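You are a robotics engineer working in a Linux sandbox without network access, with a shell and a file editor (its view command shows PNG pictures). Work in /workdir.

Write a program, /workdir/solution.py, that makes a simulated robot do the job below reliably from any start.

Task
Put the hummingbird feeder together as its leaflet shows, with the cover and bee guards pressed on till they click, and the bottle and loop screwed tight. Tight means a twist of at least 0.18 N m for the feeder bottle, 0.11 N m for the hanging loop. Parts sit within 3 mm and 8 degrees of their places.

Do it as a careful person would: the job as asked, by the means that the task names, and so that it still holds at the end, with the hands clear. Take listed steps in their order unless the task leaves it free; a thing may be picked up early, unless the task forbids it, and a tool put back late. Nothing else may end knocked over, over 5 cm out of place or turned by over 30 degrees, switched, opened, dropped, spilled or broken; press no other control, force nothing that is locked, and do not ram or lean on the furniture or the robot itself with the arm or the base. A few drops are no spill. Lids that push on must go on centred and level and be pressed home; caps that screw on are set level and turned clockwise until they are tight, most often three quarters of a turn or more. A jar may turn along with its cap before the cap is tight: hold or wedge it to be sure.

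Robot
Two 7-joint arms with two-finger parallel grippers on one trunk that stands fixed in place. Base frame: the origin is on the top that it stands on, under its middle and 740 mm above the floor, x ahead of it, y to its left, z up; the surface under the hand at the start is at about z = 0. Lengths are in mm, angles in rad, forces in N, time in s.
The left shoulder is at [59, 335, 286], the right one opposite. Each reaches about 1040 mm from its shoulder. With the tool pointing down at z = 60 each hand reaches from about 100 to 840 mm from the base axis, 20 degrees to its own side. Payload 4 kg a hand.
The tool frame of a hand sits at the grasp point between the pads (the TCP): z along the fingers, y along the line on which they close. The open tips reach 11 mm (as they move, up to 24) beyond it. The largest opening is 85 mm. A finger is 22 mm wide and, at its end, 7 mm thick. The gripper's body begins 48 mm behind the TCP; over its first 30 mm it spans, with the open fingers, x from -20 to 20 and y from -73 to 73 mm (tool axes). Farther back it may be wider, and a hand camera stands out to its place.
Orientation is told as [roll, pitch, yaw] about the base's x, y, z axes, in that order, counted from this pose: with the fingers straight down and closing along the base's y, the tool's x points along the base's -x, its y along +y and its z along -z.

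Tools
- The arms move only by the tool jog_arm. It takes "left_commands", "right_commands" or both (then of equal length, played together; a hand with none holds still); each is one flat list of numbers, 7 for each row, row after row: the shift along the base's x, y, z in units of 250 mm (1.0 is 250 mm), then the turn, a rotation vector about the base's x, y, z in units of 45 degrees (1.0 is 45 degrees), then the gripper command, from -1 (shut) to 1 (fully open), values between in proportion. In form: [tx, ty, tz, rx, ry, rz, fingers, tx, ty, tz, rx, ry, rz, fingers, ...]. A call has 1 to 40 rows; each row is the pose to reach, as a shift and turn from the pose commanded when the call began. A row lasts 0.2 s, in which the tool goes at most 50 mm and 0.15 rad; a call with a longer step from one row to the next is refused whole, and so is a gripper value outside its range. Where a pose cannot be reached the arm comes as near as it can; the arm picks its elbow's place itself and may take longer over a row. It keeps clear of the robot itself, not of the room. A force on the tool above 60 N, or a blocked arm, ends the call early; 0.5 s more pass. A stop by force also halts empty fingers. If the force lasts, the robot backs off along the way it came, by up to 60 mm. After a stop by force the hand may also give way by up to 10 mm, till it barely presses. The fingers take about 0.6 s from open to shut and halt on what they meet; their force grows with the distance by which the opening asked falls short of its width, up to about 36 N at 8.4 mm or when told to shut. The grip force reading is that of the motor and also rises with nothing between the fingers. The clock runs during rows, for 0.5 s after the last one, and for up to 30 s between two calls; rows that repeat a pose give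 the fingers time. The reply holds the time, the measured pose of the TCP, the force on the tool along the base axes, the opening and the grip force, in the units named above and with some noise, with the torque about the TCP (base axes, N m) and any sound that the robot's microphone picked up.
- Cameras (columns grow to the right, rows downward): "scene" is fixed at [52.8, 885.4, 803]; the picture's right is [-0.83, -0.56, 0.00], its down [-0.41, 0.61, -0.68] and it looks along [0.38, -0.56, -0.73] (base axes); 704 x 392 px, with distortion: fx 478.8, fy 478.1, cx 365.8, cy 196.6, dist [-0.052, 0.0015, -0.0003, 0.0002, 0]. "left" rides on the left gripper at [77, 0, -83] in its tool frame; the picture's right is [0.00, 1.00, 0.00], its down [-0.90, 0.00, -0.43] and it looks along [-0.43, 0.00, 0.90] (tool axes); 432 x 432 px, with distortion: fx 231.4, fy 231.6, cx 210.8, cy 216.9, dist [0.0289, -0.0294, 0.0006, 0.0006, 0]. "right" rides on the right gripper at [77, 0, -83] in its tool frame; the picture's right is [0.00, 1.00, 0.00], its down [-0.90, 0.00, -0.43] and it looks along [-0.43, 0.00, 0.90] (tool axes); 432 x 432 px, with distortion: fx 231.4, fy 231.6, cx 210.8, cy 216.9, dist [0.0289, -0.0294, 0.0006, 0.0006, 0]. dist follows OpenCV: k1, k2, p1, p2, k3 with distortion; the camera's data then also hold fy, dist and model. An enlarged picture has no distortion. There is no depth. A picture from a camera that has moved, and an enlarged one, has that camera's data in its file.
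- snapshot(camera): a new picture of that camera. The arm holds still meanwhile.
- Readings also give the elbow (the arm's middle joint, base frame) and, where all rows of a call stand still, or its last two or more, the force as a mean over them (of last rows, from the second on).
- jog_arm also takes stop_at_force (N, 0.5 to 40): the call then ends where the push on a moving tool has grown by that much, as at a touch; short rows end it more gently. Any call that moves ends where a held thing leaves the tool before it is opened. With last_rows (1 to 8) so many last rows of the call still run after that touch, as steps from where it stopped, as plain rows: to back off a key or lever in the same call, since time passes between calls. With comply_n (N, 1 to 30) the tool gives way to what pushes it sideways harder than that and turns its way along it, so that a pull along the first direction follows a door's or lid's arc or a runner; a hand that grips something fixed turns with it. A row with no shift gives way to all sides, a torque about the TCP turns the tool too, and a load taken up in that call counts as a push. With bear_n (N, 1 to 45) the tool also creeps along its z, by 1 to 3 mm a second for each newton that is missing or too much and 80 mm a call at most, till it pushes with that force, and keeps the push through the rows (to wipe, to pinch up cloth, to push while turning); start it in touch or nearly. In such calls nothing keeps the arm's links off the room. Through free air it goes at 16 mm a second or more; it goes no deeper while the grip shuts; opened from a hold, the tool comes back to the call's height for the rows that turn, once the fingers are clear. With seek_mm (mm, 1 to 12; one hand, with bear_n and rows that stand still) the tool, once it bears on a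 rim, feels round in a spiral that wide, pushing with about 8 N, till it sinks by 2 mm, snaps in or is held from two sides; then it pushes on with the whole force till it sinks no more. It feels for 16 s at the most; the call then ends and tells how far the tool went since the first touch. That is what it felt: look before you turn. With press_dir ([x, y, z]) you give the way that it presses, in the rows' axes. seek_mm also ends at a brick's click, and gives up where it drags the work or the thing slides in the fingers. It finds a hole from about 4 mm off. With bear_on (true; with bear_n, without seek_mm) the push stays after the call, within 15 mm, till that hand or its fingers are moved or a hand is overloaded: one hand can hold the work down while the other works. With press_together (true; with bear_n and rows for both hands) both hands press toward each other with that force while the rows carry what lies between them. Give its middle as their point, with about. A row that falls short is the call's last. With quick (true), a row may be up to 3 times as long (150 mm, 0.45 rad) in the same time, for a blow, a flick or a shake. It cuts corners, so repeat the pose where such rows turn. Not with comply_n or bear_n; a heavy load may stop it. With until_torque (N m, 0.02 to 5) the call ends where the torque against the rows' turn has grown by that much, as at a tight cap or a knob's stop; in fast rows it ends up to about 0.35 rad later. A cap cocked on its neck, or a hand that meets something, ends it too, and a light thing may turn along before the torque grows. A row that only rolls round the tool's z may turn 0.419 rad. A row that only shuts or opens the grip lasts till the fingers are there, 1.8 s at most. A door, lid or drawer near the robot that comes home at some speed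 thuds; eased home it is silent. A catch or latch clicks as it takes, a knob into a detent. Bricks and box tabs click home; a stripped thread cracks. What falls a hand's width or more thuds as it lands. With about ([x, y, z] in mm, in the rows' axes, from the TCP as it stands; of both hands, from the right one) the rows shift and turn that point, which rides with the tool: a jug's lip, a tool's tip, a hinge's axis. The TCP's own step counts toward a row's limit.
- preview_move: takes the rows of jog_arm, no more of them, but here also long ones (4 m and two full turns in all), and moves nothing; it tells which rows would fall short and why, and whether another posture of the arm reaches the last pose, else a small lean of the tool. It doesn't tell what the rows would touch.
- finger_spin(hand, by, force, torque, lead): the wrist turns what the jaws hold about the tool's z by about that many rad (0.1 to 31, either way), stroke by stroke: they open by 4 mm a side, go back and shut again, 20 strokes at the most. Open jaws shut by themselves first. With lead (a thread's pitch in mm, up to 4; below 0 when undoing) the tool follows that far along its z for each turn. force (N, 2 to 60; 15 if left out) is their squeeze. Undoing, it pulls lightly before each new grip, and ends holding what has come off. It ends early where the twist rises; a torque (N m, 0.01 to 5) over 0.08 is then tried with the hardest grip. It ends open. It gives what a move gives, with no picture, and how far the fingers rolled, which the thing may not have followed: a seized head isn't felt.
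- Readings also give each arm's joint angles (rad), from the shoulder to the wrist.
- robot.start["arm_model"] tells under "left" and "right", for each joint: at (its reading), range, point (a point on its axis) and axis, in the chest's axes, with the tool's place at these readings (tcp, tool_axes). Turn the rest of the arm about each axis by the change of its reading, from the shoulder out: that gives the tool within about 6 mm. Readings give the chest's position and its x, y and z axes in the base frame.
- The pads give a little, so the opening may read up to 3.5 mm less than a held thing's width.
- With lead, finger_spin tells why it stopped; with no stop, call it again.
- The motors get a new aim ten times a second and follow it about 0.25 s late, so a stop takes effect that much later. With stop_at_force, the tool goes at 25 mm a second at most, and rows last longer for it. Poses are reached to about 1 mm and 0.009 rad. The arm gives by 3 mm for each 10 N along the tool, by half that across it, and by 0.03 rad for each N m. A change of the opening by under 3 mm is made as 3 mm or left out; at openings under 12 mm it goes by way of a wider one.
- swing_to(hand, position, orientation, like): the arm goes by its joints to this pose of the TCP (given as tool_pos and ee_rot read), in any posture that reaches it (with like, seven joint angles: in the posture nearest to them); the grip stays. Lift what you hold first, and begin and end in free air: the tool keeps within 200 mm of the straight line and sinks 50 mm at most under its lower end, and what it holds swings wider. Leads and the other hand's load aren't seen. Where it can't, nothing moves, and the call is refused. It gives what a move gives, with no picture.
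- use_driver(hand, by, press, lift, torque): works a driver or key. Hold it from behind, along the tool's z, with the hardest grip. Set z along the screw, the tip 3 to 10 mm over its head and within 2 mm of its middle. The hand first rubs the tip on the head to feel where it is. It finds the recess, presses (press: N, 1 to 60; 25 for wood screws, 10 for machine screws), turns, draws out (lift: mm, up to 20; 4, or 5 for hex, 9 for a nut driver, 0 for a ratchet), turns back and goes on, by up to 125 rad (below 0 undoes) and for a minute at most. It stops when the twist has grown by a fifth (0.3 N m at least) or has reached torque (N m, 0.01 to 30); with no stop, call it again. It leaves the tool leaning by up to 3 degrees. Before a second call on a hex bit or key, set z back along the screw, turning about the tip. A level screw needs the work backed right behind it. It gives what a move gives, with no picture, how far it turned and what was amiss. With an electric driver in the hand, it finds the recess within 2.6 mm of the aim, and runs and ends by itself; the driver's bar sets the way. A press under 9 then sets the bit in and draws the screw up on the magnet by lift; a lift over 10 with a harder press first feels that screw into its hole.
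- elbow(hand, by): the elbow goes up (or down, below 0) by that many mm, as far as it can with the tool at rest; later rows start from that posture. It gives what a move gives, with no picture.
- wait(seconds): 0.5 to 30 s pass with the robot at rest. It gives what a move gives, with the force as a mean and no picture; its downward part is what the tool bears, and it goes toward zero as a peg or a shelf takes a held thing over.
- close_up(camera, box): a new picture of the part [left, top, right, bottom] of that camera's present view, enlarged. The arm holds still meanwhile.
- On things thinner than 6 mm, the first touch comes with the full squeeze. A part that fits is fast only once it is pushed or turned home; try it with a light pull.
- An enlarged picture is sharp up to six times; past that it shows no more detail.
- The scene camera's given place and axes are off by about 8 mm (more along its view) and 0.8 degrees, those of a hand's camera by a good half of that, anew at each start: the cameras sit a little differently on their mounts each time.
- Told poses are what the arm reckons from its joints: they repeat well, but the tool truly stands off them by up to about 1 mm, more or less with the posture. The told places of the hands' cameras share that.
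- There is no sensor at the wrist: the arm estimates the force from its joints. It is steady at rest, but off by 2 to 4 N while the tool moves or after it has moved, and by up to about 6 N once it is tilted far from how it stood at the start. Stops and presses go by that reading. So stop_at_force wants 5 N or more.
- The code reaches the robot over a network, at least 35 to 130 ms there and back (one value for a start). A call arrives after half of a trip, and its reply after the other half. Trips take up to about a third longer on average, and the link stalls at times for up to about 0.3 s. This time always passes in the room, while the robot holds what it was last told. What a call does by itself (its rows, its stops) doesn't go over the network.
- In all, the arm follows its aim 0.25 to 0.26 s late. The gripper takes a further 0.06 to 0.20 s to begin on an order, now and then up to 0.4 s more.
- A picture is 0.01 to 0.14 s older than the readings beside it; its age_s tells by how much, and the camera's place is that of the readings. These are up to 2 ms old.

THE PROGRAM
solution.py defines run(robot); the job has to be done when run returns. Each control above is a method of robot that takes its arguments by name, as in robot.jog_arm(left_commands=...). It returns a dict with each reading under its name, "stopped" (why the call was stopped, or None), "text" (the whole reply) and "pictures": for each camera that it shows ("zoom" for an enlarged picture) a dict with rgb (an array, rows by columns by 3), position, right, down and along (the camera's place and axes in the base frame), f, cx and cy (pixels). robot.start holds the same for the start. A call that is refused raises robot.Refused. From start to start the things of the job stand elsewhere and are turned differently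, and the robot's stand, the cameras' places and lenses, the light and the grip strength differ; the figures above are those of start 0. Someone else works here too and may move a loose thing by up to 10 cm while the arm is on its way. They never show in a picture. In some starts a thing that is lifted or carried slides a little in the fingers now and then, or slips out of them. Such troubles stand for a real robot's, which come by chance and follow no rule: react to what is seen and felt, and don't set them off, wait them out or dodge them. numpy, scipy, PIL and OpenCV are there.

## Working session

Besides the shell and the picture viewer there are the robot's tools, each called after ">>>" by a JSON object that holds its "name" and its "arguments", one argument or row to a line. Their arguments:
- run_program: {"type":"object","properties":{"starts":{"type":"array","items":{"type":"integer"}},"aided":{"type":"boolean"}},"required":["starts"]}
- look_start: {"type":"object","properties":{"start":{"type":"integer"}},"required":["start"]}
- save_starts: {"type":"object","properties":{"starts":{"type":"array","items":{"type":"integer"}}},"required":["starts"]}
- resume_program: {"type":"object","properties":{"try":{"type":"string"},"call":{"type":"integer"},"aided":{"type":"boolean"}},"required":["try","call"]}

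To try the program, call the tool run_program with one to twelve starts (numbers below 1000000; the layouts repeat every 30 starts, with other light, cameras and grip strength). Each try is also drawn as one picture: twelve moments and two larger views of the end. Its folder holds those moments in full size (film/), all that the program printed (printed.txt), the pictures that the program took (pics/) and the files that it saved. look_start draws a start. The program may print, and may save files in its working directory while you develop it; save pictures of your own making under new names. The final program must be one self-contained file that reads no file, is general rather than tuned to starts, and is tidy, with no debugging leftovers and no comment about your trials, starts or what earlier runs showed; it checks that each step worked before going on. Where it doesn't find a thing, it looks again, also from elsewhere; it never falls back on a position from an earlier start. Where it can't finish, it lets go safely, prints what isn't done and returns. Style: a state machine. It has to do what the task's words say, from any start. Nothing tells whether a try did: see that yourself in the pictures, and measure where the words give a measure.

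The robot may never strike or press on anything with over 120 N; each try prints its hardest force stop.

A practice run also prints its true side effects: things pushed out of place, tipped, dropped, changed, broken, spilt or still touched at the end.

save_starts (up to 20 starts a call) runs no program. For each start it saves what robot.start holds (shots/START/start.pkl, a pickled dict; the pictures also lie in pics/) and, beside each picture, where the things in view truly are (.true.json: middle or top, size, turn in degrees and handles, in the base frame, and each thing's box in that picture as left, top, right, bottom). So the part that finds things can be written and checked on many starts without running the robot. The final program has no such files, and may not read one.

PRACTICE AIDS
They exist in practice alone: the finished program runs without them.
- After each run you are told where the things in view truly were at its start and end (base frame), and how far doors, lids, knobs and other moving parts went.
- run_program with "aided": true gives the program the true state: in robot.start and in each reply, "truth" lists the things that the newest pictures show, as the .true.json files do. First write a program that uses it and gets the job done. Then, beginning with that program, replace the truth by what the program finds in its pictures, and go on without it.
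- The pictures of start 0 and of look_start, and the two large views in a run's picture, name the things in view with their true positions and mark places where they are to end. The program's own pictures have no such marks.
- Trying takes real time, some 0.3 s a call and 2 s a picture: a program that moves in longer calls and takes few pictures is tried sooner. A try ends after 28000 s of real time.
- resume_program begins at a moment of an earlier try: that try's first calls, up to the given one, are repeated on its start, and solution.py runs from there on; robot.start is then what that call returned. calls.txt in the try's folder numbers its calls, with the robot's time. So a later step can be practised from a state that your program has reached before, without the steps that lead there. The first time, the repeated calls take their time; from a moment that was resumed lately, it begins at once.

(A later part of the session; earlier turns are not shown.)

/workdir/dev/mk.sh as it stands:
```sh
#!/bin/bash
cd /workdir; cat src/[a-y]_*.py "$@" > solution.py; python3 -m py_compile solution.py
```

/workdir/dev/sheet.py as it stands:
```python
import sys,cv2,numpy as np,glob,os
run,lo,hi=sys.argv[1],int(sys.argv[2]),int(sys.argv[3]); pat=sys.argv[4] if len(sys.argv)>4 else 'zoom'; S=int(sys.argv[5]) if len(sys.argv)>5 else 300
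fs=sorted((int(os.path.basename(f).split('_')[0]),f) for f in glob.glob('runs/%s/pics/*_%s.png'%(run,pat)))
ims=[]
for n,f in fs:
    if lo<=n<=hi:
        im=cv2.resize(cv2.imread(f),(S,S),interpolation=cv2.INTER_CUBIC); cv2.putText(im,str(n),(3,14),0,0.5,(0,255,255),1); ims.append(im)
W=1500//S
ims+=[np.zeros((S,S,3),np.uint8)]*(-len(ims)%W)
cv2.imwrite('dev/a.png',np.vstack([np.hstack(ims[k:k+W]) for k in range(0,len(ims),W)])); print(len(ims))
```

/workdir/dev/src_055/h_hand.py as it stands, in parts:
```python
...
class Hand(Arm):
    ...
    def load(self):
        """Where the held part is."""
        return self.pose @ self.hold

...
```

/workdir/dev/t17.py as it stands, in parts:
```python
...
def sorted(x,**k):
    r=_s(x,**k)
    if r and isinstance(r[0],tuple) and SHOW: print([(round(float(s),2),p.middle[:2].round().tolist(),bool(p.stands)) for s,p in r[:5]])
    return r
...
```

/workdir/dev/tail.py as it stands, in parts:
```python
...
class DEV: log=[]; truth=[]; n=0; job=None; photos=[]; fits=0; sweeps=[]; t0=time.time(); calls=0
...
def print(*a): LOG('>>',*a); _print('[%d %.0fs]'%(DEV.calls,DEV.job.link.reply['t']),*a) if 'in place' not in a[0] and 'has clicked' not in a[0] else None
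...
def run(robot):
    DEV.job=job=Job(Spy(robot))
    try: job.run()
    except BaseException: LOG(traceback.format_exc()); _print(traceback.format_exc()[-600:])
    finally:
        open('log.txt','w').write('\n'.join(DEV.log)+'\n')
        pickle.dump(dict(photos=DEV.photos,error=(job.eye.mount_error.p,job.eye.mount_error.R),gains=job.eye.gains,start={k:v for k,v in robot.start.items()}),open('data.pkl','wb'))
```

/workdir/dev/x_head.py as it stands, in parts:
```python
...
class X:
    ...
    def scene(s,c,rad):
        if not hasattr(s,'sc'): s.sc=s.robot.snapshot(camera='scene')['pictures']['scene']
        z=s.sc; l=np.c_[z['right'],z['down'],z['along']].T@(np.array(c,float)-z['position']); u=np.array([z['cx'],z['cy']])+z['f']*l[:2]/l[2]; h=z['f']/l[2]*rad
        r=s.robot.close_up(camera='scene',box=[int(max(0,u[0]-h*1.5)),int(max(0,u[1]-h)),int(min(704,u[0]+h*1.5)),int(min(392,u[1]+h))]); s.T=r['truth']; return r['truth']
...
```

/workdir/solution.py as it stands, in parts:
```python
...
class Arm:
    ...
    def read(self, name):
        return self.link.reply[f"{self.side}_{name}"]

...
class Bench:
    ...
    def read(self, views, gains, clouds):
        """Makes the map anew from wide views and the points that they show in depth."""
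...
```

View /workdir/dev/a.png

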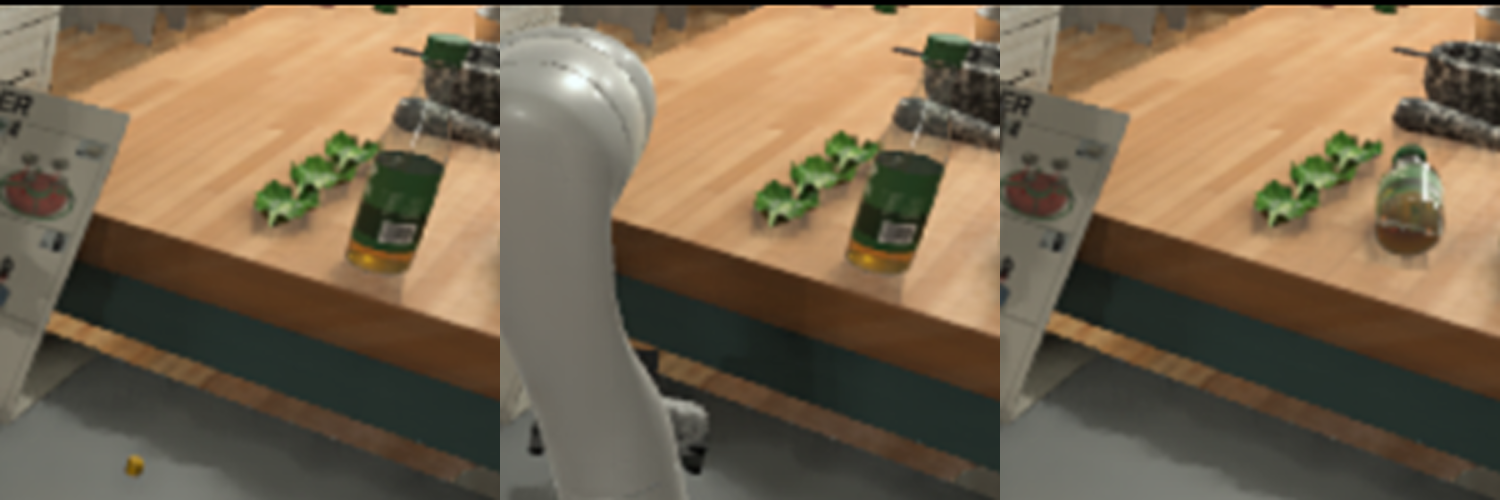

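```bash
cd /workdir; awk '$2>592 && $2<660' runs/055_start111/calls.txt | tr '\n' ';' | head -c 1500; echo; sed -n 60,140p dev/tail.py; head -12 runs/055_start116/printed.txt; python - <<'E'
import glob,os
fs=sorted(int(os.path.basename(f).split('_')[0]) for f in glob.glob('/workdir/runs/055_start116/pics/*_zoom.png'))
print(fs[:60])
E
```

```text
420 593.3 s jog_arm;421 593.4 s close_up;422 594.1 s preview_move;423 594.5 s preview_move;424 601.7 s jog_arm;425 602.9 s jog_arm;426 606.3 s jog_arm;427 607.9 s jog_arm;428 608.9 s jog_arm;429 610.1 s jog_arm;430 611.2 s jog_arm;431 612.4 s jog_arm;432 613.6 s jog_arm;433 614.6 s jog_arm;434 615.8 s jog_arm;435 617.0 s jog_arm;436 618.2 s jog_arm;437 619.5 s jog_arm;438 620.5 s jog_arm;439 621.9 s jog_arm;440 623.1 s jog_arm;441 624.5 s jog_arm;442 625.9 s jog_arm;443 626.2 s preview_move;444 633.5 s jog_arm;445 633.6 s preview_move;446 635.0 s jog_arm;447 636.9 s elbow;448 637.0 s close_up;449 637.4 s preview_move;450 643.2 s jog_arm;451 643.3 s close_up;452 643.4 s preview_move;453 644.2 s jog_arm;454 645.2 s jog_arm;455 648.6 s jog_arm;456 650.2 s jog_arm;457 650.4 s preview_move;458 652.7 s jog_arm;459 653.7 s jog_arm;460 657.1 s jog_arm;461 658.1 s jog_arm;462 659.7 s jog_arm;
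        if reach<10 or r.support>0.5:
            LOG('   fit',txt,'reach',reach,p.middle,'bearing %.0f rise %.2f roll %.2f'%(math.degrees(p.bearing),r.frame.R[2,2],r.frame.R[2,1])); cv2.imwrite('fit_%04d_%03d.jpg'%(DEV.calls,DEV.fits),overlay(photo,kind.shape,r.frame,photo.hand,text=txt))
    return r
def _loc(e,r,part): LOG('   located',part.kind.name,part.middle,'yaw %.0f up %.1f'%(math.degrees(part.frame.yaw if part.stands else part.bearing),part.frame.R[2,2]),true_of(part.kind,part.middle))
wrapm(Eye,'locate',after=_loc)
def _feed(e,r,*a,**k):
    f=e.hand.bench.feeder; h=e.hand
    p=f.parts()[min(1,len(f.places)-1)]; LOG('   feeder',f.frame.p,'yaw %.1f'%math.degrees(f.frame.yaw),true_of(p.kind,p.middle))
    if h.held: LOG('   held',true_of(h.held.kind,Part(h.held.kind,h.load).middle))
    else: p=f.parts()[-1]; LOG('   last',p.kind.name,true_of(p.kind,p.middle))
wrapm(Eye,'locate_feeder',after=_feed); wrapm(Eye,'locate_rod',after=_feed)
def _pic(a,r,box=None):
    h=DEV.job.hand; DEV.photos.append(dict(call=DEV.calls,pic=r,truth=DEV.truth,gap=a.gap,held=h.held and h.held.kind.name,load=(h.load.p,h.load.R),side=a.side))
wrapm(Arm,'picture',after=_pic)
def _read(b,r,*a):
    for p in b.parts: LOG('   map',p.kind.name,p.middle,'' if p.stands else 'lying %.0f'%math.degrees(p.bearing))
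wrapm(Bench,'read',after=_read)
wrapm(Bench,'choose_site',after=lambda b,r,*a:LOG('   site',b.site,[p.kind.name for p in b.in_the_way(b.loose(BASIN)[0])]))
wrapm(Hand,'reach',after=lambda h,o,*a,**k:LOG('   reached',h.side,o.pose.p,'twist %.2f lean %.0f cost %.1f'%(h.polar(o.pose)[3],math.degrees(o.pose.lean),o.cost)))
wrapm(Eye,'calibrate',after=lambda e,r,g:LOG('   calibrated',r,e.mount_error.p,rotation_vector(e.mount_error.R)*1000,'offset',e.hand.offset))
def _zlog(h,r,*a,**k):
    if h.held: LOG('     foot',h.load.p)
wrapm(Hand,'feel',after=_zlog); wrapm(Hand,'roll',after=_zlog); wrapm(Hand,'bear',after=_zlog)
def run(robot):
    DEV.job=job=Job(Spy(robot))
    try: job.run()
    except BaseException: LOG(traceback.format_exc()); _print(traceback.format_exc()[-600:])
    finally:
        open('log.txt','w').write('\n'.join(DEV.log)+'\n')
        pickle.dump(dict(photos=DEV.photos,error=(job.eye.mount_error.p,job.eye.mount_error.R),gains=job.eye.gains,start={k:v for k,v in robot.start.items()}),open('data.pkl','wb'))
the basin is in place
mount: the cover has slipped out of the fingers
mount: the cover does not go into its place
mount: the cover has slipped out of the fingers
fetch: the cover is not where it was
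fetch: the cover is not where it was
fetch: the cover is not where it was
fetch: the cover is not where it was
fetch: the cover is not where it was
fetch: the cover is not where it was
fetch: the cover is not where it was
fetch: the cover is not where it was
[71, 74, 77, 81, 84, 87, 91, 94, 97, 101, 104, 107, 112, 115, 119, 123, 140, 144, 199, 208, 261, 278, 294, 349, 392, 436, 451, 467, 510, 552, 595, 637, 678, 721, 762, 804, 846, 887, 929, 970, 1012, 1054, 1096, 1138, 1179, 1221, 1264, 1305, 1346, 1388, 1428, 1470]
```

```bash
cd /workdir; cat src/i_eye.py; cat src/f_fit.py; cat src/d_parts.py
```

```text
# --------------------------------------------------------------------------- looking

FAR_STATIONS = [(520 + 20 * (-1) ** k, math.radians(35 - 11 * k), 370, -0.5, 0) for k in range(10)]
NEAR_STATIONS = [(250 + 20 * (-1) ** k, math.radians(20 * k - 65), 330, -PI, 0) for k in range(8)]
HELPER_STATIONS = [(480 + 20 * (-1) ** k, math.radians(46 - 11 * k), 400, -0.6, 0) for k in range(8)]


def turned(frame, angle, pivot):
    """The frame turned about the vertical through the height pivot of its own axis."""
    centre = frame.apply([0, 0, pivot])
    return Frame(centre + turn_z(angle) @ (frame.p - centre), turn_z(angle) @ frame.R)


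def find_upright(photo, shape, guess, hidden, reach, period=0.0, turn_known=False):
    """Fits an upright shape: its place first and then, unless it is round, its turn."""
    size = max(np.hypot(*points[:, :2].T).max() for _, points in shape)
    coarse = np.arange(0, period, 0.3) if period and size < 20 else [0.0]
    frame = photo.search(shape, [turned(guess, angle, 0) for angle in coarse], reach, hidden)
    if period and size >= 20 and not turn_known:
        frame = photo.fit(shape, frame, (3, 3, 0, 0, 0, 0), hidden).frame
        marks = [(cue if 30 < norm(points[:, :2].mean(0)) < 60 else None, points) for cue, points in shape]
        frames = [turned(frame, angle, 0) for angle in np.arange(-period / 2, period / 2, 0.025)]
        frame = photo.search(marks, frames, 0, hidden)
    return photo.fit(shape, frame, (3, 3, 0, 0, 0, 0.1 if period else 0), hidden)


def find_part(photo, kind, guess, reach):
    """Fits a loose part that rests much as the guess has it."""
    part, pivot = Part(kind, guess), kind.height / 2
    if part.stands:
        return find_upright(photo, kind.shape, guess, photo.hand, reach, kind.period)
    sight = photo.view.camera.p - part.middle
    facing = guess.R[:, 2] @ sight / norm(sight)
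    shape = [(None if cue == "pale" else cue, points) for cue, points in kind.shape if cue != "hole" or facing > 0.4]
    if facing < -0.4:
        shape = UNDERSIDES.get(kind.name, shape)
    if part.upside_down:
        return find_upright(photo, shape, guess, photo.hand, reach, kind.period)
    frames = [turned(guess, angle, pivot) for angle in np.arange(-10, 11) * min(0.067, 1.4 / pivot)]
    frame = photo.search(shape, frames, reach, photo.hand)
    return photo.fit(shape, frame, (3, 3, 0, 0, 0, 0.1), photo.hand, pivot=pivot)


def likeliest(photo, part):
    """The best fit of a loose part: as it was last seen, or a little way off and in another way to rest."""
    def merit(fit):
        kept = fit.frame.R[:, 2] @ part.frame.R[:, 2]
        return fit.support + 0.002 * (fit.length - norm(Part(part.kind, fit.frame).middle - part.middle)) + 0.03 * kept

    fit = find_part(photo, part.kind, part.frame, 8)
    if fit.support > 0.9 and part.kind is not GUARD:    # a guard's outline is much the same however it rests
        return fit
    return max(fit, *(find_part(photo, part.kind, guess, 22) for guess in ways_to_rest(part)), key=merit)


def ways_to_rest(part):
    """Frames in which a part may rest about where it was seen; the light ones tumble when they fall."""
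    kind, spot = part.kind, part.middle * [1, 1, 0]
    if kind not in SMALL_KINDS + FLAT_KINDS:
        return [part.frame]
    frames = [lying(kind, spot, part.bearing + k * TAU / 5, rest) for k in range(5) for rest in kind.rests]
    return frames + [upright(spot)] + [head_down(kind, spot)] * (kind is not LOOP)


class Eye:
    """The camera on the working hand."""

    def __init__(self, hand):
        self.hand, self.mount_error, self.gains = hand, ORIGIN, None
        self.lens = hand.link.robot.start["pictures"][hand.side]

    def photo(self, point, radius):
        """An enlarged picture of what lies within the radius of a point."""
        local = (self.hand.pose @ CAMERA_MOUNT @ self.mount_error).inverse().apply(point)
        size, scale = len(self.lens["rgb"]), self.lens["f"] / local[2]
        half = min(size // 2 - 1, max(36, round(radius * scale)))
        centre = np.clip([self.lens["cx"], self.lens["cy"]] + scale * local[:2], half, size - half)
        picture = self.hand.picture([int(v) for v in (*(centre - half), *(centre + half))])
        photo = Photo(View(picture, self.mount_error, self.hand.gap), self.gains)
        if self.hand.held:
            photo.hand |= photo.mask([self.hand.load.apply(points) for _, points in self.hand.held.kind.shape], 1.5)
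        return photo

    def sweep(self, shift):
        """Wide pictures of the whole bench, from two arcs high above it."""
        pictures = self.hand.tour(np.add(FAR_STATIONS + NEAR_STATIONS, [0, shift, 0, 0, 0]))
        self.gains = table_colour([View(picture, self.mount_error) for picture in pictures])
        return pictures

    def study(self, pictures):
        """Hands the bench the views of a sweep, with the points that they show in depth."""
        views = [View(picture, self.mount_error) for picture in pictures]
        clouds = depth_clouds(views[:len(FAR_STATIONS)]) + depth_clouds(views[len(FAR_STATIONS):])
        self.hand.bench.read(views, self.gains, clouds)

    def calibrate(self, guard):
        """Finds how the camera sits on the hand, from photos of a bee guard from many sides."""
        hand, photos = self.hand, []
        views = [((0, 0), 66), ((50, 30), 100), ((30, -40), 170)]
        for twist in np.linspace(-5.4, -0.8, 5):
            views.reverse()
            for aside, height in views:
                pose = tool_pose(guard.frame.p + UP * (height + 20), hand.polar(guard.frame)[1] + twist)
                pose = pose.moved(-pose.R @ [*aside, 0])
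                try:
                    hand.travel(pose)
                except Trouble:
                    continue
                photos.append(self.photo(guard.middle, 28))
        error, miss = mount_error(photos, GUARD.shape, guard.frame) if len(photos) >= 10 else (None, math.inf)
        if miss < 0.5:
            self.mount_error = error
        return miss < 0.5

    def locate(self, part):
        """Puts right the place of a loose part, from where the hand is."""
        kind = part.kind
        fit = likeliest(self.photo(part.middle, max(kind.radius, kind.height / 2) + 18), part)
        if fit.support < 0.52:
            self.hand.bench.mistakes.append(part)
            raise Lost(f"the {kind.name} is not where it was")
        part.frame, part.sure = fit.frame, True

    def locate_feeder(self):
        """Puts right the place and turn of the feeder, by the parts that are fast on its base."""
        feeder = self.hand.bench.feeder
        photo = self.photo(feeder.frame.apply([0, 0, 30]), 82)
        shape, period = (feeder.shape(COVER, GUARD), PI / 2) if feeder.count(COVER) else (feeder.shape(BASIN), 0)
        for reach in (6, 22):
            fit = find_upright(photo, shape, feeder.frame, photo.hand, reach, period, feeder.turn_known and reach == 6)
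            if fit.support > 0.55 and fit.length > 50:
                feeder.frame, feeder.turn_known = fit.frame, True
                return photo
        raise Lost("the feeder is not where it was")

    def locate_rod(self):
        """Puts right the place of the feeder by its top, where the moat and the loop go."""
        feeder = self.hand.bench.feeder
        photo = self.photo(feeder.frame.apply([0, 0, 165]), 45)
        frame, reach = feeder.frame, 14
        for kind in (MOAT, BOTTLE) if feeder.count(MOAT) else (BOTTLE,):
            fit = find_upright(photo, feeder.shape(kind), frame, photo.hand, reach)
            if fit.support < 0.45:
                raise Lost("the feeder is not where it was")
            frame, reach = fit.frame, 1.5
        feeder.frame = frame
        return photo

    def sees_in_place(self, photo, kind, place):
        """Whether the photo shows a part at its place on the feeder."""
        frame = self.hand.bench.feeder.frame @ place
        fit = find_upright(photo, kind.shape, frame, photo.hand, 5, kind.period, turn_known=True)
        return fit.support > 0.45 and norm(fit.frame.p - frame.p) < 2.5
# --------------------------------------------------------------------------- fitting outlines to a picture

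CUES = ("red", "yellow", "green", "blue", "white", "black", "hole", "rich", "pale")


@dataclass
class Outline:
    """Points on the edges that a shape should show, their outward directions and the cue inside each."""
    points: np.ndarray
    normals: np.ndarray
    cues: np.ndarray

    def __len__(self):
        return len(self.cues)


@dataclass
class Fit:
    frame: Frame
    support: float      # the share of the outline that the picture bears out
    length: float       # how much of the outline that is, in mm


class Photo:
    """A view made ready for fitting."""

    def __init__(self, view, gains):
        self.view = view
        self.rgb = cv2.GaussianBlur(view.rgb.astype(np.float32) * gains, (0, 0), 0.8) + 4
        maps = tint_maps(self.rgb, 0.16)
        maps["white"] = np.log(self.rgb.min(2)) / 0.25
        maps["black"] = maps["hole"] = -np.log(self.rgb.max(2)) / 0.45
        maps["pale"] = self.rgb.min(2) / self.rgb.max(2) / 0.2
        maps["rich"] = -maps["pale"]
        self.cues = np.array([maps[name] for name in CUES], np.float32)
        self.hand = self.mask([view.tool.apply(points) for points in hand_pieces(view.gap)])

    def hull(self, points):
        pixels = np.clip(self.view.project(points), -4000, 4000)
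        return pixels, cv2.convexHull(pixels.astype(np.float32), returnPoints=False, clockwise=False)[:, 0]

    def mask(self, clouds, margin=0.0):
        """The pixels that convex pieces hide, with a margin in mm round them."""
        mask = np.zeros(self.rgb.shape[:2], np.uint8)
        for pixels, order in map(self.hull, clouds):
            cv2.fillConvexPoly(mask, np.round(pixels[order]).astype(np.int32), 1)
        return cv2.distanceTransform(1 - mask, cv2.DIST_L2, 3) <= margin * self.view.scale(self.view.tool.p)

    def outline(self, shape, frame, hidden, spacing=3.5):
        """The visible edges of a shape, a list of convex pieces (cue, points) that is painted from far to near."""
        eye = frame.inverse().apply(self.view.camera.p)[2]
        depths = []
        for cue, points in shape:
            depths.append(depths[-1] if cue == "hole" else abs(points[:, 2].mean() - eye))
        shape = [shape[k] for k in np.argsort(np.negative(depths), kind="stable")]
        painted, found = np.full(hidden.shape, -1, np.int16), []
        for number, (cue, points) in enumerate(shape):
            pixels, order = self.hull(frame.apply(points))
            cv2.fillConvexPoly(painted, np.round(pixels[order] * 8).astype(np.int32), number, shift=3)
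            if cue in CUES:
                order = np.r_[order, order[0]]
                sides = np.diff(pixels[order], axis=0)
                run = np.r_[0, np.cumsum(np.linalg.norm(sides, axis=1) + 1e-6)]
                at = np.interp(np.arange(spacing / 2, run[-1], spacing), run, np.arange(len(run)))
                k = np.minimum(at.astype(int), len(sides) - 1)
                share = (at - k)[:, None]
                found.append(np.c_[points[order[k]] * (1 - share) + points[order[k + 1]] * share,
                                   sides[k, ::-1] * [1, -1] / np.diff(run)[k, None], np.full(len(k), number)])
        found = np.vstack(found)
        points, normals, numbers = found[:, :3], found[:, 3:5], found[:, 5].astype(int)
        pixels = self.view.project(frame.apply(points))
        keep = np.all((pixels > 5) & (pixels < np.subtract(hidden.shape[::-1], 6)), 1)
        points, normals, numbers, pixels = points[keep], normals[keep], numbers[keep], pixels[keep]
        inside, outside = (tuple(np.round(pixels + d * normals).astype(int).T[::-1]) for d in (-1.5, 3))
        cues = np.array([CUES.index(cue) if cue in CUES else -1 for cue, _ in shape] + [-2])
        keep = ((painted[inside] <= numbers) & (painted[outside] < numbers) & (cues[painted[outside]] != cues[numbers])
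                & ~hidden[inside] & ~hidden[outside])
        return Outline(points[keep], normals[keep], cues[numbers[keep]])

    def cue_at(self, cues, pixels):
        cols, rows = (np.clip(np.round(pixels[..., k]).astype(int), 0, self.cues.shape[2 - k] - 1) for k in (0, 1))
        return self.cues[cues[:, None], rows, cols]

    def edges(self, outline, pixels, reach):
        """How far out from each pixel its edge lies, and whether there is one."""
        steps = np.arange(-reach - 4, reach + 5)
        spots = pixels[:, None] + outline.normals[:, None] * steps[:, None]
        profile = self.cue_at(outline.cues, spots)
        drop = profile[:, 2:-6] + profile[:, 1:-7] - profile[:, 6:-2] - profile[:, 7:-1]
        best = (np.minimum(drop / 2, 1.5) * (1 - 0.3 * (steps[4:-4] / reach) ** 2)).argmax(1)
        colours = np.nan_to_num(np.sqrt(sample(self.rgb, spots)))
        slope = np.linalg.norm(colours[:, 2:] - colours[:, :-2], axis=2)
        row = np.arange(len(best))
        peak = best + 1 + slope[row[:, None], best[:, None] + np.arange(1, 6)].argmax(1)
        a, b, c = (slope[row, peak + k] for k in (-1, 0, 1))
        fine = np.clip((a - c) / (2 * np.minimum(a - 2 * b + c, -1e-6)), -0.5, 0.5)
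        return steps[peak + 1] + fine, drop[row, best] > 0.7

    def search(self, shape, frames, reach, hidden):
        """The frame, and its level shift within reach, whose outline matches best."""
        best = (-math.inf, frames[0])
        for frame in frames:
            outline = self.outline(shape, frame, hidden, 5)
            if len(outline) < 8:
                continue
            points = frame.apply(outline.points)
            middle = points.mean(0)
            scale = self.view.scale(middle)
            step = max(2.0, 0.8 * scale, reach * scale / 14)
            grid = np.arange(-round(reach * scale / step), round(reach * scale / step) + 1) * step / scale
            shifts = np.array([(x, y, 0) for x in grid for y in grid if math.hypot(x, y) <= reach * 1.05])
            pixels = self.view.project(points[:, None] + shifts)
            band = outline.normals[:, None] * max(2.5, 0.8 * step)
            drop = self.cue_at(outline.cues, pixels - band) - self.cue_at(outline.cues, pixels + band)
            scores = np.clip(drop, -0.5, 1).mean(0)
            best = max(best, (scores.max(), frame.moved(shifts[scores.argmax()])), key=lambda hit: hit[0])
        return best[1]

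    def fit(self, shape, frame, slack, hidden, reach=2.5, axes=np.eye(3), pivot=0.0):
        """Moves the frame till the outline lies on the edges.

        Slack holds the likely errors of the frame along and about the axes, at the height pivot of the shape.
        """
        slack, start, change = np.array(slack, float), frame, np.zeros(6)
        centre = start.apply([0, 0, pivot])
        scale = self.view.scale(centre)

        def placed(x):
            turn = rotation(axes @ (x[3:] * slack[3:]))
            return Frame(centre + axes @ (x[:3] * slack[:3]) + turn @ (start.p - centre), turn @ start.R)

        for span in (reach, reach * 0.7, reach * 0.45, 0.7, 0.5):
            outline, span = self.outline(shape, frame, hidden), max(2, round(span * scale))
            if len(outline) < 8:
                return Fit(start, 0.0, 0.0)
            pixels = self.view.project(frame.apply(outline.points))
            offset, there = self.edges(outline, pixels, span)
            moves = [self.view.project(placed(change + 0.01 * unit).apply(outline.points)) for unit in np.eye(6)]
            slopes = ((np.array(moves) - pixels) * outline.normals).sum(2).T / 0.01
            step, noise = np.zeros(6), max(0.7, 0.15 * scale)
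            for width in np.geomspace(span, max(noise, span / 5), 5):
                weights = there / (1 + ((offset - slopes @ step) / width) ** 2) ** 2 / (4 * noise ** 2)
                stiffness = slopes.T @ (weights[:, None] * slopes) + np.eye(6)
                step = np.linalg.solve(stiffness, slopes.T @ (weights * offset) - change)
            change += step
            frame = placed(change)
        leeway = 0.4 + 0.009 * np.linalg.norm(outline.points - outline.points.mean(0), axis=1)
        agree = there & (np.abs(offset - slopes @ step) < np.maximum(1.3, leeway * scale))
        return Fit(frame, agree.mean(), agree.sum() * 3.5 / scale)


def mount_error(photos, shape, frame):
    """How the camera truly sits on the hand, from photos of one upright thing; and the miss that is left."""
    x = np.r_[np.zeros(6), frame.p[:2]]
    for reach in (12, 3, 0):
        error, sights = Frame(x[:3], rotation(x[3:6])), []
        for photo in photos:
            photo.view.camera, guess = photo.view.told @ error, upright([*x[6:], 0])
            if reach:
                guess = photo.search(shape, [guess], reach, photo.hand)
            fit = photo.fit(shape, guess, (3, 3, 0, 0, 0, 0), photo.hand, 1.5)
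            if fit.support > 0.4:
                local = photo.view.camera.inverse().apply(fit.frame.apply([0, 0, 10]))
                sights.append((photo.view.told, local[:2] / local[2]))

        def misses(x):
            error = Frame(x[:3], rotation(x[3:6]))
            seen = [(told @ error).inverse().apply([*x[6:], 10]) for told, _ in sights]
            return np.r_[np.ravel([p[:2] - p[2] * ray for p, (_, ray) in zip(seen, sights)]), x[:3] / 25, x[3:6] * 20]

        result = optimize.least_squares(misses, x, loss="soft_l1", f_scale=0.4, x_scale=[1] * 3 + [0.005] * 3 + [1] * 2)
        x = result.x
    if len(sights) < 0.8 * len(photos):
        return None, math.inf
    return Frame(x[:3], rotation(x[3:6])), float(np.sqrt(np.mean(result.fun[:-6] ** 2)))
# --------------------------------------------------------------------------- the parts

PORT_CIRCLE = 41.0


def lathe(*profile, at=(0, 0, 0), count=48):
    """The corners of a turned piece, from pairs of radius and height."""
    return np.vstack([circle(radius, z, count) for radius, z in profile]) + at


def spun(cue, points, count, first=0.0):
    return [(cue, points @ turn_z(first + k * TAU / count).T) for k in range(count)]


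def hoop(cue, radius, thickness, count):
    section = circle(thickness, 0, 10)[:, [0, 2, 1]] + [radius, 0, 0]
    return spun(cue, np.vstack([section, section @ turn_z(TAU / count).T]), count)


def bar(inner, outer, low, high):
    return np.array([(x, y, z) for x in (inner, outer) for y in (-1.9, 1.9) for z in (low, high)])


# Each shape is a list of convex pieces with the cue that shows their edges (None: it only hides what is behind).
SHAPES = {
    "basin": [("red", lathe((45, 0), (54.4, 12), (54.9, 23.2), (54.3, 24), count=72))],
    "cover": [("red", lathe((58.5, 0), (58.9, 10.8), count=72)), ("red", lathe((20, 11), (20, 32))),
              ("hole", lathe((16, 33)))]
    + [piece for post in spun("red", lathe((3.7, 17), (3.7, 23), at=(PORT_CIRCLE, 0, 0), count=16), 4)
       for piece in (post, ("hole", lathe((1.4, 24), at=[*post[1].mean(0)[:2], 0], count=16)))],
    "perch ring": [(cue, points + [0, 0, 2.6]) for cue, points in hoop("green", 71.9, 2.4, 32)]
    + spun("green", bar(22, 64, 16, 20), 4, PI / 4) + spun(None, bar(62, 74, 4, 19), 4, PI / 4)
    + [("green", lathe((24.2, 14), (24.2, 24)))],
    "flower": spun(None, lathe((8.3, 0), (8.3, 9), at=(6.8, 0, 0)), 5)
    + spun("white", lathe((8.3, 10), at=(6.8, 0, 0)), 5) + [("hole", lathe((4.55, 7)))],
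    "bee guard": [("yellow", lathe((7.4, 0), (7.4, 11), (5.4, 14))), ("hole", lathe((2, 14)))],
    "bottle": [("red", lathe((24.2, 0), (24.2, 16.8))), (None, lathe((22, 17), (28.5, 30), (28.5, 96), (22, 106))),
               ("rich", lathe((22.8, 106.5), (22.8, 110), (21.5, 111))), ("pale", lathe((4, 111.5), (4, 133.5))),
               ("pale", lathe((4, 133.5), (4, 144.2), (3.1, 145)))],
    "ant moat": [("blue", lathe((23.8, 0), (26.9, 21.3), (26, 22.2))), ("hole", lathe((4.5, 22)))],
    "hanging loop": [("black", lathe((9.9, 0), (9.9, 16.4)))]
    + [(cue, points[:, [2, 0, 1]] + [0, 0, 27.9]) for cue, points in hoop("black", 11, 2.9, 16)],
}
UNDERSIDES = {    # how the parts that may come to rest upside down look from their foot
    "flower": spun(None, lathe((8.3, 5.5), (8.3, 10), at=(6.8, 0, 0)), 5)
    + spun("white", lathe((8.3, 4.5), at=(6.8, 0, 0)), 5) + [("hole", lathe((4.5, 0.4)))],
    "bee guard": SHAPES["bee guard"][:1] + [("hole", lathe((4.45, 1)))],
    "ant moat": SHAPES["ant moat"][:1] + [("hole", lathe((4.5, 0)))],
}


@dataclass(frozen=True)
class Kind:
    """A sort of part. Its own frame has z along its axis and the origin in the middle of its foot."""
    name: str
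    count: int
    bulk: tuple            # discs (radius, from z, to z) that cover it
    seat: float            # the height of its foot in the finished feeder
    width: float           # where the fingers take it
    wall: tuple            # the heights between which they take it; their tips go down to the lower
    opening: float
    period: float = 0.0    # the turn after which it looks the same; 0 for a round part
    rests: tuple = ()      # how it may lie (roll, rise of its axis, height of its middle); it settles to the last

    @property
    def radius(self):
        return max(radius for radius, _, _ in self.bulk)

    @property
    def height(self):
        return self.bulk[-1][2]

    @property
    def gaps(self):
        """The least and most that the opening may read in a good hold."""
        return max(self.width - 4, 1.5), self.width + 3.5

    @property
    def shape(self):
        return SHAPES[self.name]


BASIN = Kind("basin", 1, ((55, 0, 24),), 0, 4.5, (13, 24), 24)
COVER = Kind("cover", 1, ((59, 0, 11), (45, 11, 24), (20, 24, 33)), 17, 39, (17, 33), 54, PI / 2)
PERCH = Kind("perch ring", 1, ((74.5, 0, 24),), 14, 48.5, (17, 24), 62, PI / 2)
FLOWER = Kind("flower", 4, ((15, 0, 10),), 28, 30, (2, 7), 44, TAU / 5)
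GUARD = Kind("bee guard", 4, ((7.5, 0, 14),), 35, 15, (5.5, 11), 31, rests=((0, -0.588, 8.4), (0, 0.085, 7.2)))
BOTTLE = Kind("bottle", 1, ((28, 0, 111), (4, 111, 145)), 38, 56, (90, 106), 76, rests=((0, 0, 28),))
MOAT = Kind("ant moat", 1, ((27, 0, 22),), 149, 53.5, (7, 21), 70, rests=((0, 0.125, 25),))
LOOP = Kind("hanging loop", 1, ((10, 0, 17), (14, 17, 42)), 171, 20, (6.5, 16), 38, PI,
            rests=((0, 0, 10), (0.7, -0.07, 9.8), (-0.7, -0.07, 9.8), (0, -0.28, 8.3)))
KINDS = (BASIN, COVER, PERCH, FLOWER, GUARD, BOTTLE, MOAT, LOOP)


@dataclass(frozen=True)
class Fitting:
    """How a kind of part goes on. The heights are those of its foot over the table."""
    rim: float       # it rests this high if it misses
    caught: float    # below this it has gone in
    goal: float      # the hand takes it this far
    hop: float       # the step of the search for its place
    aside: float     # how far the hand stands aside to see past it
    pitch: float = 0.0
    torque: float = 0.0    # the twist to tighten it with, in N m, well above the least that is asked


FITTINGS = {
    COVER: Fitting(24, 21, 17, 1.5, 85),
    PERCH: Fitting(36, 30, 20, 1.5, 0),
    FLOWER: Fitting(41, 36, 32.5, 0.9, 28),
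    GUARD: Fitting(41, 38.5, 35, 0.9, 28),
    BOTTLE: Fitting(50, 48.2, 44, 1.2, 60, pitch=4, torque=0.33),
    MOAT: Fitting(183, 158, 148, 0.9, 45),
    LOOP: Fitting(183, 179.5, 175, 0.8, 30, pitch=2, torque=0.24),
}


def lying(kind, middle, bearing, rest=None):
    """The frame of a part on its side, its top toward the bearing."""
    roll, rise, z = rest or kind.rests[0]
    axes = turn_z(bearing) @ turn_y(PI / 2 - rise) @ turn_z(roll)
    return Frame(np.array([middle[0], middle[1], z]) - axes[:, 2] * kind.height / 2, axes)


def head_down(kind, spot):
    return Frame(spot + UP * kind.height, turn_y(PI))


@dataclass(eq=False)
class Part:
    kind: Kind
    frame: Frame
    troubles: int = 0
    sure: bool = False    # seen from near by

    @property
    def middle(self):
        return self.frame.apply([0, 0, self.kind.height / 2])

    @property
    def stands(self):
        return self.frame.R[2, 2] > 0.7

    @property
    def upside_down(self):
        return self.frame.R[2, 2] < -0.7

    @property
    def upturned(self):
        """A bee guard with its head down, which has to be laid on its side before it can be stood up."""
        return self.kind is GUARD and self.frame.R[2, 2] < -0.3

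    @property
    def bearing(self):
        """Where the top of a lying part points."""
        return math.atan2(self.frame.R[1, 2], self.frame.R[0, 2])

    @property
    def opening(self):
        return self.kind.opening + 6 * (not self.stands)

    def balls(self):
        """Balls (x, y, z, radius) in its own frame that cover it."""
        balls = []
        for radius, low, high in self.kind.bulk:
            size = min(radius, (high - low) / 2)
            for z in np.linspace(low + size, high - size, math.ceil((high - low) / size) - 1):
                ring = circle(radius - size, z, 1 if radius == size else math.ceil(4 * (radius - size) / size) + 4)
                balls += [(*c, size) for c in ring]
        return np.array(balls)

    def columns(self):
        """Upright columns (x, y, radius, top) that cover it where it is."""
        if self.stands:
            return np.array([(*self.frame.p[:2], r, self.frame.p[2] + top) for r, _, top in self.kind.bulk])
        balls = self.balls()
        centres = self.frame.apply(balls[:, :3])
        return np.c_[centres[:, :2], balls[:, 3], centres[:, 2] + balls[:, 3]]


def clearance(poses, balls, columns):
    """For each pose, the least distance between balls that ride on the tool and upright columns."""
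    places = np.array([pose.apply(balls[:, :3]) for pose in poses])
    least = np.full(len(poses), 60.0)
    for k, centres in enumerate(places):
        low, high = centres[:, :2].min(0) - 105, centres[:, :2].max(0) + 105
        near = columns[np.all((columns[:, :2] + columns[:, 2:3] > low)
                              & (columns[:, :2] - columns[:, 2:3] < high), 1)]
        if len(near):
            aside = np.hypot(centres[:, :1] - near[:, 0], centres[:, 1:2] - near[:, 1]) - near[:, 2]
            above = centres[:, 2:] - near[:, 3]
            apart = np.hypot(np.maximum(aside, 0), np.maximum(above, 0)) - balls[:, 3:]
            least[k] = min(least[k], apart.min())
    return least
```

```bash
cd /workdir; python dev/sheet.py 055_start116 135 520 zoom 300; ls shots | head -50 | tr '\n' ' '; python - <<'E'
import json,glob
f=sorted(glob.glob('/workdir/shots/21/pics/*scene.true.json'))
print(f)
if f:
    d=json.load(open(f[0]))
    d=d if isinstance(d,list) else d.get('things',d)
    for t in d:
        if t['name'] not in('feeder flower','bee guard'): print(json.dumps(t)[:260])
E
```

```text
15
0 1 10 11 12 13 14 15 16 17 18 19 2 20 21 22 23 24 25 26 27 28 29 3 30 31 32 33 34 35 36 37 38 39 4 5 6 7 8 9 ['/workdir/shots/21/pics/000_scene.true.json']
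{"name": "feeder basin", "centre": [259.0, 183.0, 12.0], "size": [110.0, 110.0, 24.0], "yaw": -91.0, "tilt": 0, "foot_top_z": [0.0, 24.0], "box": [361, 223, 420, 254]}
{"name": "perch ring", "centre": [200.0, 33.0, 12.0], "size": [149.0, 149.0, 24.0], "yaw": -88.0, "tilt": 0, "foot_top_z": [0.0, 24.0], "box": [381, 254, 477, 305]}
{"name": "ant moat", "centre": [85.0, 178.0, 11.0], "size": [51.0, 54.0, 22.0], "yaw": -108.0, "tilt": 0, "foot_top_z": [0.0, 22.0], "box": [297, 253, 322, 261]}
{"name": "feeder cover", "centre": [258.0, 431.0, 17.0], "size": [118.0, 118.0, 33.0], "yaw": 14.0, "tilt": 0, "foot_top_z": [0.0, 33.0], "box": [284, 196, 314, 221]}
{"name": "feeder bottle", "centre": [369.0, 290.0, 28.0], "size": [56.0, 56.0, 145.0], "yaw": -159.0, "tilt": 90, "foot_top_z": [0.0, 56.0], "box": [376, 186, 418, 222]}
{"name": "hanging loop", "centre": [450.0, 226.0, 10.0], "size": [30.0, 20.0, 43.0], "yaw": 119.0, "tilt": 90, "foot_top_z": [0.0, 20.0], "box": [435, 210, 449, 221]}
{"name": "lid", "centre": [720.0, -120.0, 354.0], "size": [32.0, 32.0, 16.0], "yaw": 170.0, "tilt": 0, "foot_top_z": [346.0, 362.0], "box": [682, 46, 686, 55]}
{"name": "sealing ring", "centre": [335.0, -170.0, 5.0], "size": [42.0, 44.0, 10.0], "yaw": -90.0, "tilt": 0, "foot_top_z": [0.0, 10.0], "box": [579, 290, 590, 306]}
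```

View /workdir/dev/a.png

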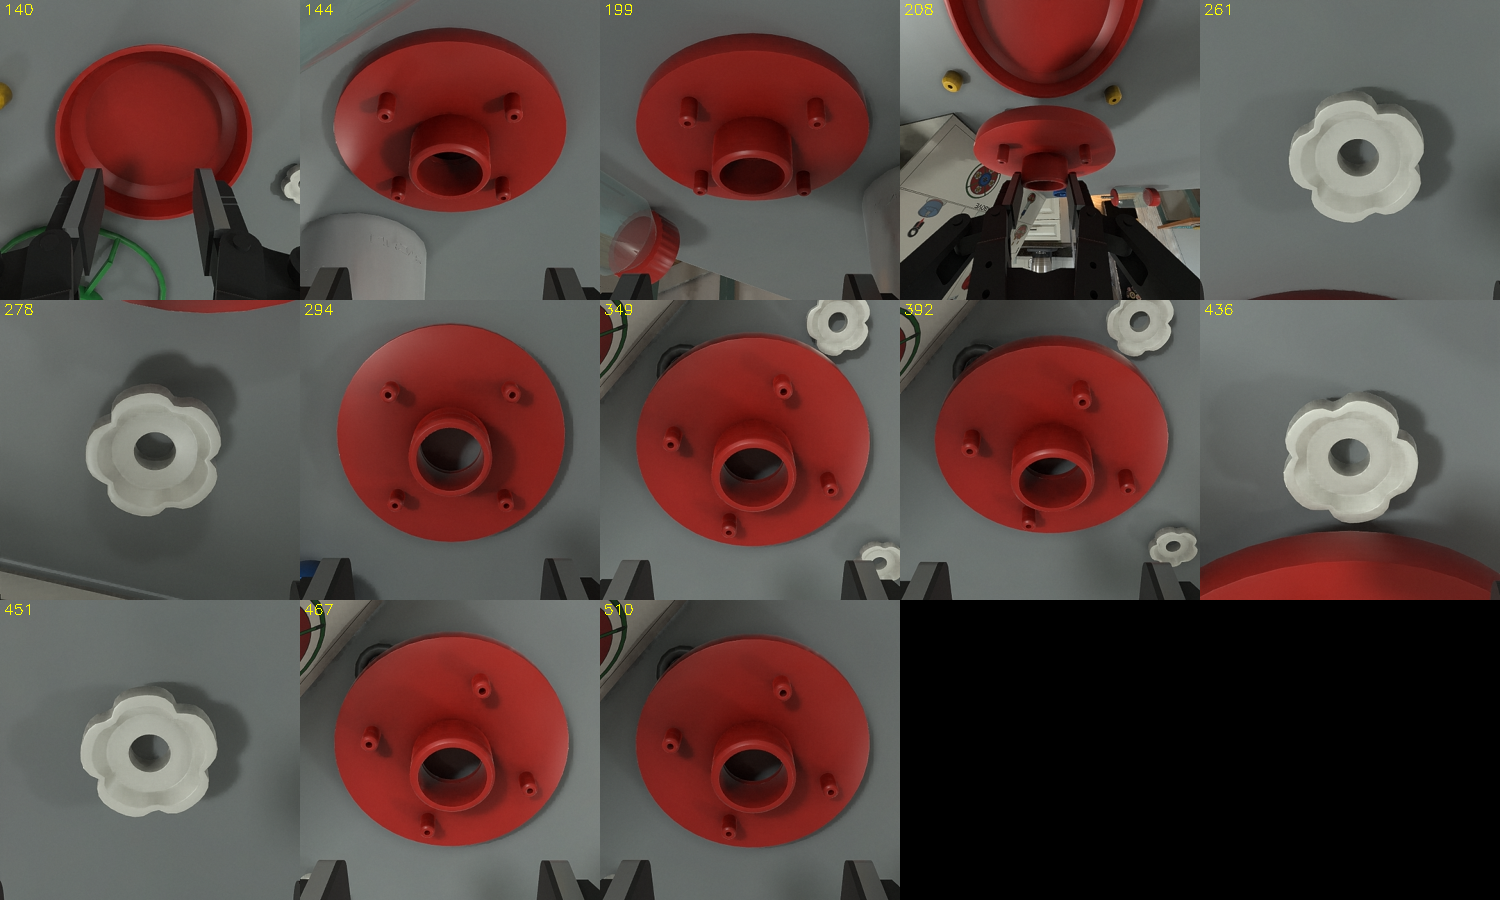

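```bash
cd /workdir; python - <<'E'
s=open('dev/tail.py').read()
if 'DEV.paths' not in s:
    s=s.replace("def run(robot):\n    DEV.job","DEV.paths=[]; DEV.rooms=[]\nwrapm(Arm,'follow',before=lambda a,path,**k:DEV.paths.append((DEV.calls+1,a.side,a.asked,[(p.p,p.R) for p in [a.aim]+list(path)],a.read('elbow'))))\nwrapm(Bench,'read',after=lambda b,r,*a:DEV.rooms.append((DEV.calls,b.room,b.sure_room,b.far_side)))\ndef run(robot):\n    DEV.job")
    s=s.replace("pickle.dump(dict(photos=","pickle.dump(dict(paths=DEV.paths,rooms=DEV.rooms,photos=")
    open('dev/tail.py','w').write(s)
E
dev/mk.sh dev/tail.py; tail -12 solution.py | cut -c1-200
```

```text
    if h.held: LOG('     foot',h.load.p)
wrapm(Hand,'feel',after=_zlog); wrapm(Hand,'roll',after=_zlog); wrapm(Hand,'bear',after=_zlog)
DEV.paths=[]; DEV.rooms=[]
wrapm(Arm,'follow',before=lambda a,path,**k:DEV.paths.append((DEV.calls+1,a.side,a.asked,[(p.p,p.R) for p in [a.aim]+list(path)],a.read('elbow'))))
wrapm(Bench,'read',after=lambda b,r,*a:DEV.rooms.append((DEV.calls,b.room,b.sure_room,b.far_side)))
def run(robot):
    DEV.job=job=Job(Spy(robot))
    try: job.run()
    except BaseException: LOG(traceback.format_exc()); _print(traceback.format_exc()[-600:])
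    finally:
        open('log.txt','w').write('\n'.join(DEV.log)+'\n')
        pickle.dump(dict(paths=DEV.paths,rooms=DEV.rooms,photos=DEV.photos,error=(job.eye.mount_error.p,job.eye.mount_error.R),gains=job.eye.gains,start={k:v for k,v in robot.start.items()}),open('dat
```

>>> {"name": "run_program", "arguments": {
  "starts": [111],
  "aided": true
}}

```text
start 111: the program ran to its end; ended at 1052 s after 686 calls; force stops 0; side effects: none; picture: runs/056_start111/film.png
truly, at the start (base frame, mm): feeder basin middle [259.0, 183.0, 12.0], turned -91.0 degrees; perch ring middle [200.0, 33.0, 12.0], turned -88.0 degrees; feeder flower middle [318.0, -89.0, 5.0], turned 119.0 degrees; feeder flower middle [449.0, 90.0, 5.0], turned 71.0 degrees; feeder flower middle [128.0, -98.0, 5.0], turned 116.0 degrees; feeder flower middle [338.0, -19.0, 5.0], turned 169.0 degrees; ant moat middle [85.0, 178.0, 11.0], turned -108.0 degrees; feeder cover middle [258.0, 431.0, 17.0], turned 14.0 degrees; bee guard middle [535.0, 70.0, 7.0], turned -105.0 degrees; bee guard middle [502.0, -24.0, 7.0], turned 102.0 degrees; bee guard middle [387.0, 185.0, 7.0], turned 4.0 degrees; bee guard middle [301.0, 53.0, 7.0], turned -81.0 degrees; feeder bottle middle [369.0, 290.0, 28.0], turned -159.0 degrees; hanging loop middle [450.0, 226.0, 10.0], turned 119.0 degrees; sealing ring middle [335.0, -170.0, 5.0], turned -90.0 degrees; lid middle [720.0, -120.0, 354.0], turned 170.0 degrees
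truly, at the end (base frame, mm): feeder basin middle [339.0, 152.0, 12.0], turned 170.0 degrees; perch ring middle [339.0, 152.0, 26.0], turned -148.0 degrees; feeder flower middle [306.0, 129.0, 33.0], turned 17.0 degrees; feeder flower middle [363.0, 118.0, 33.0], turned -15.0 degrees; feeder flower middle [373.0, 176.0, 33.0], turned 148.0 degrees; feeder flower middle [316.0, 187.0, 33.0], turned 98.0 degrees; ant moat middle [340.0, 152.0, 160.0], turned -63.0 degrees; feeder cover middle [339.0, 152.0, 34.0], turned -146.0 degrees; bee guard middle [317.0, 186.0, 42.0], turned 105.0 degrees; bee guard middle [362.0, 118.0, 42.0], turned -3.0 degrees; bee guard middle [305.0, 129.0, 42.0], turned -113.0 degrees; bee guard middle [374.0, 175.0, 42.0], turned -135.0 degrees; feeder bottle middle [339.0, 152.0, 110.0], turned 174.0 degrees; hanging loop middle [339.0, 152.0, 192.0], turned -107.0 degrees; feeder leaflet middle [584.0, 310.0, 133.0], turned -90.0 degrees; topping cup middle [310.0, -545.0, 17.0], turned -90.0 degrees
truly, parts that move: spinner crank turns from 0 (shut) to 360 (open) degrees: 0 at the start, 0 to 0 on the way, 0 at the end
[138 191s] fetch: the left hand finds no clear pose within reach
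[243 320s] fetch: the fingers did not get a good hold of the flower
[265 347s] fetch: the flower is not where it was
[490 698s] the bottle is tight at 0.41 N m
[539 769s] fetch: the left hand finds no clear pose within reach
[674 1033s] the hanging loop is tight at 0.24 N m
[686 1052s] the feeder is put together
```

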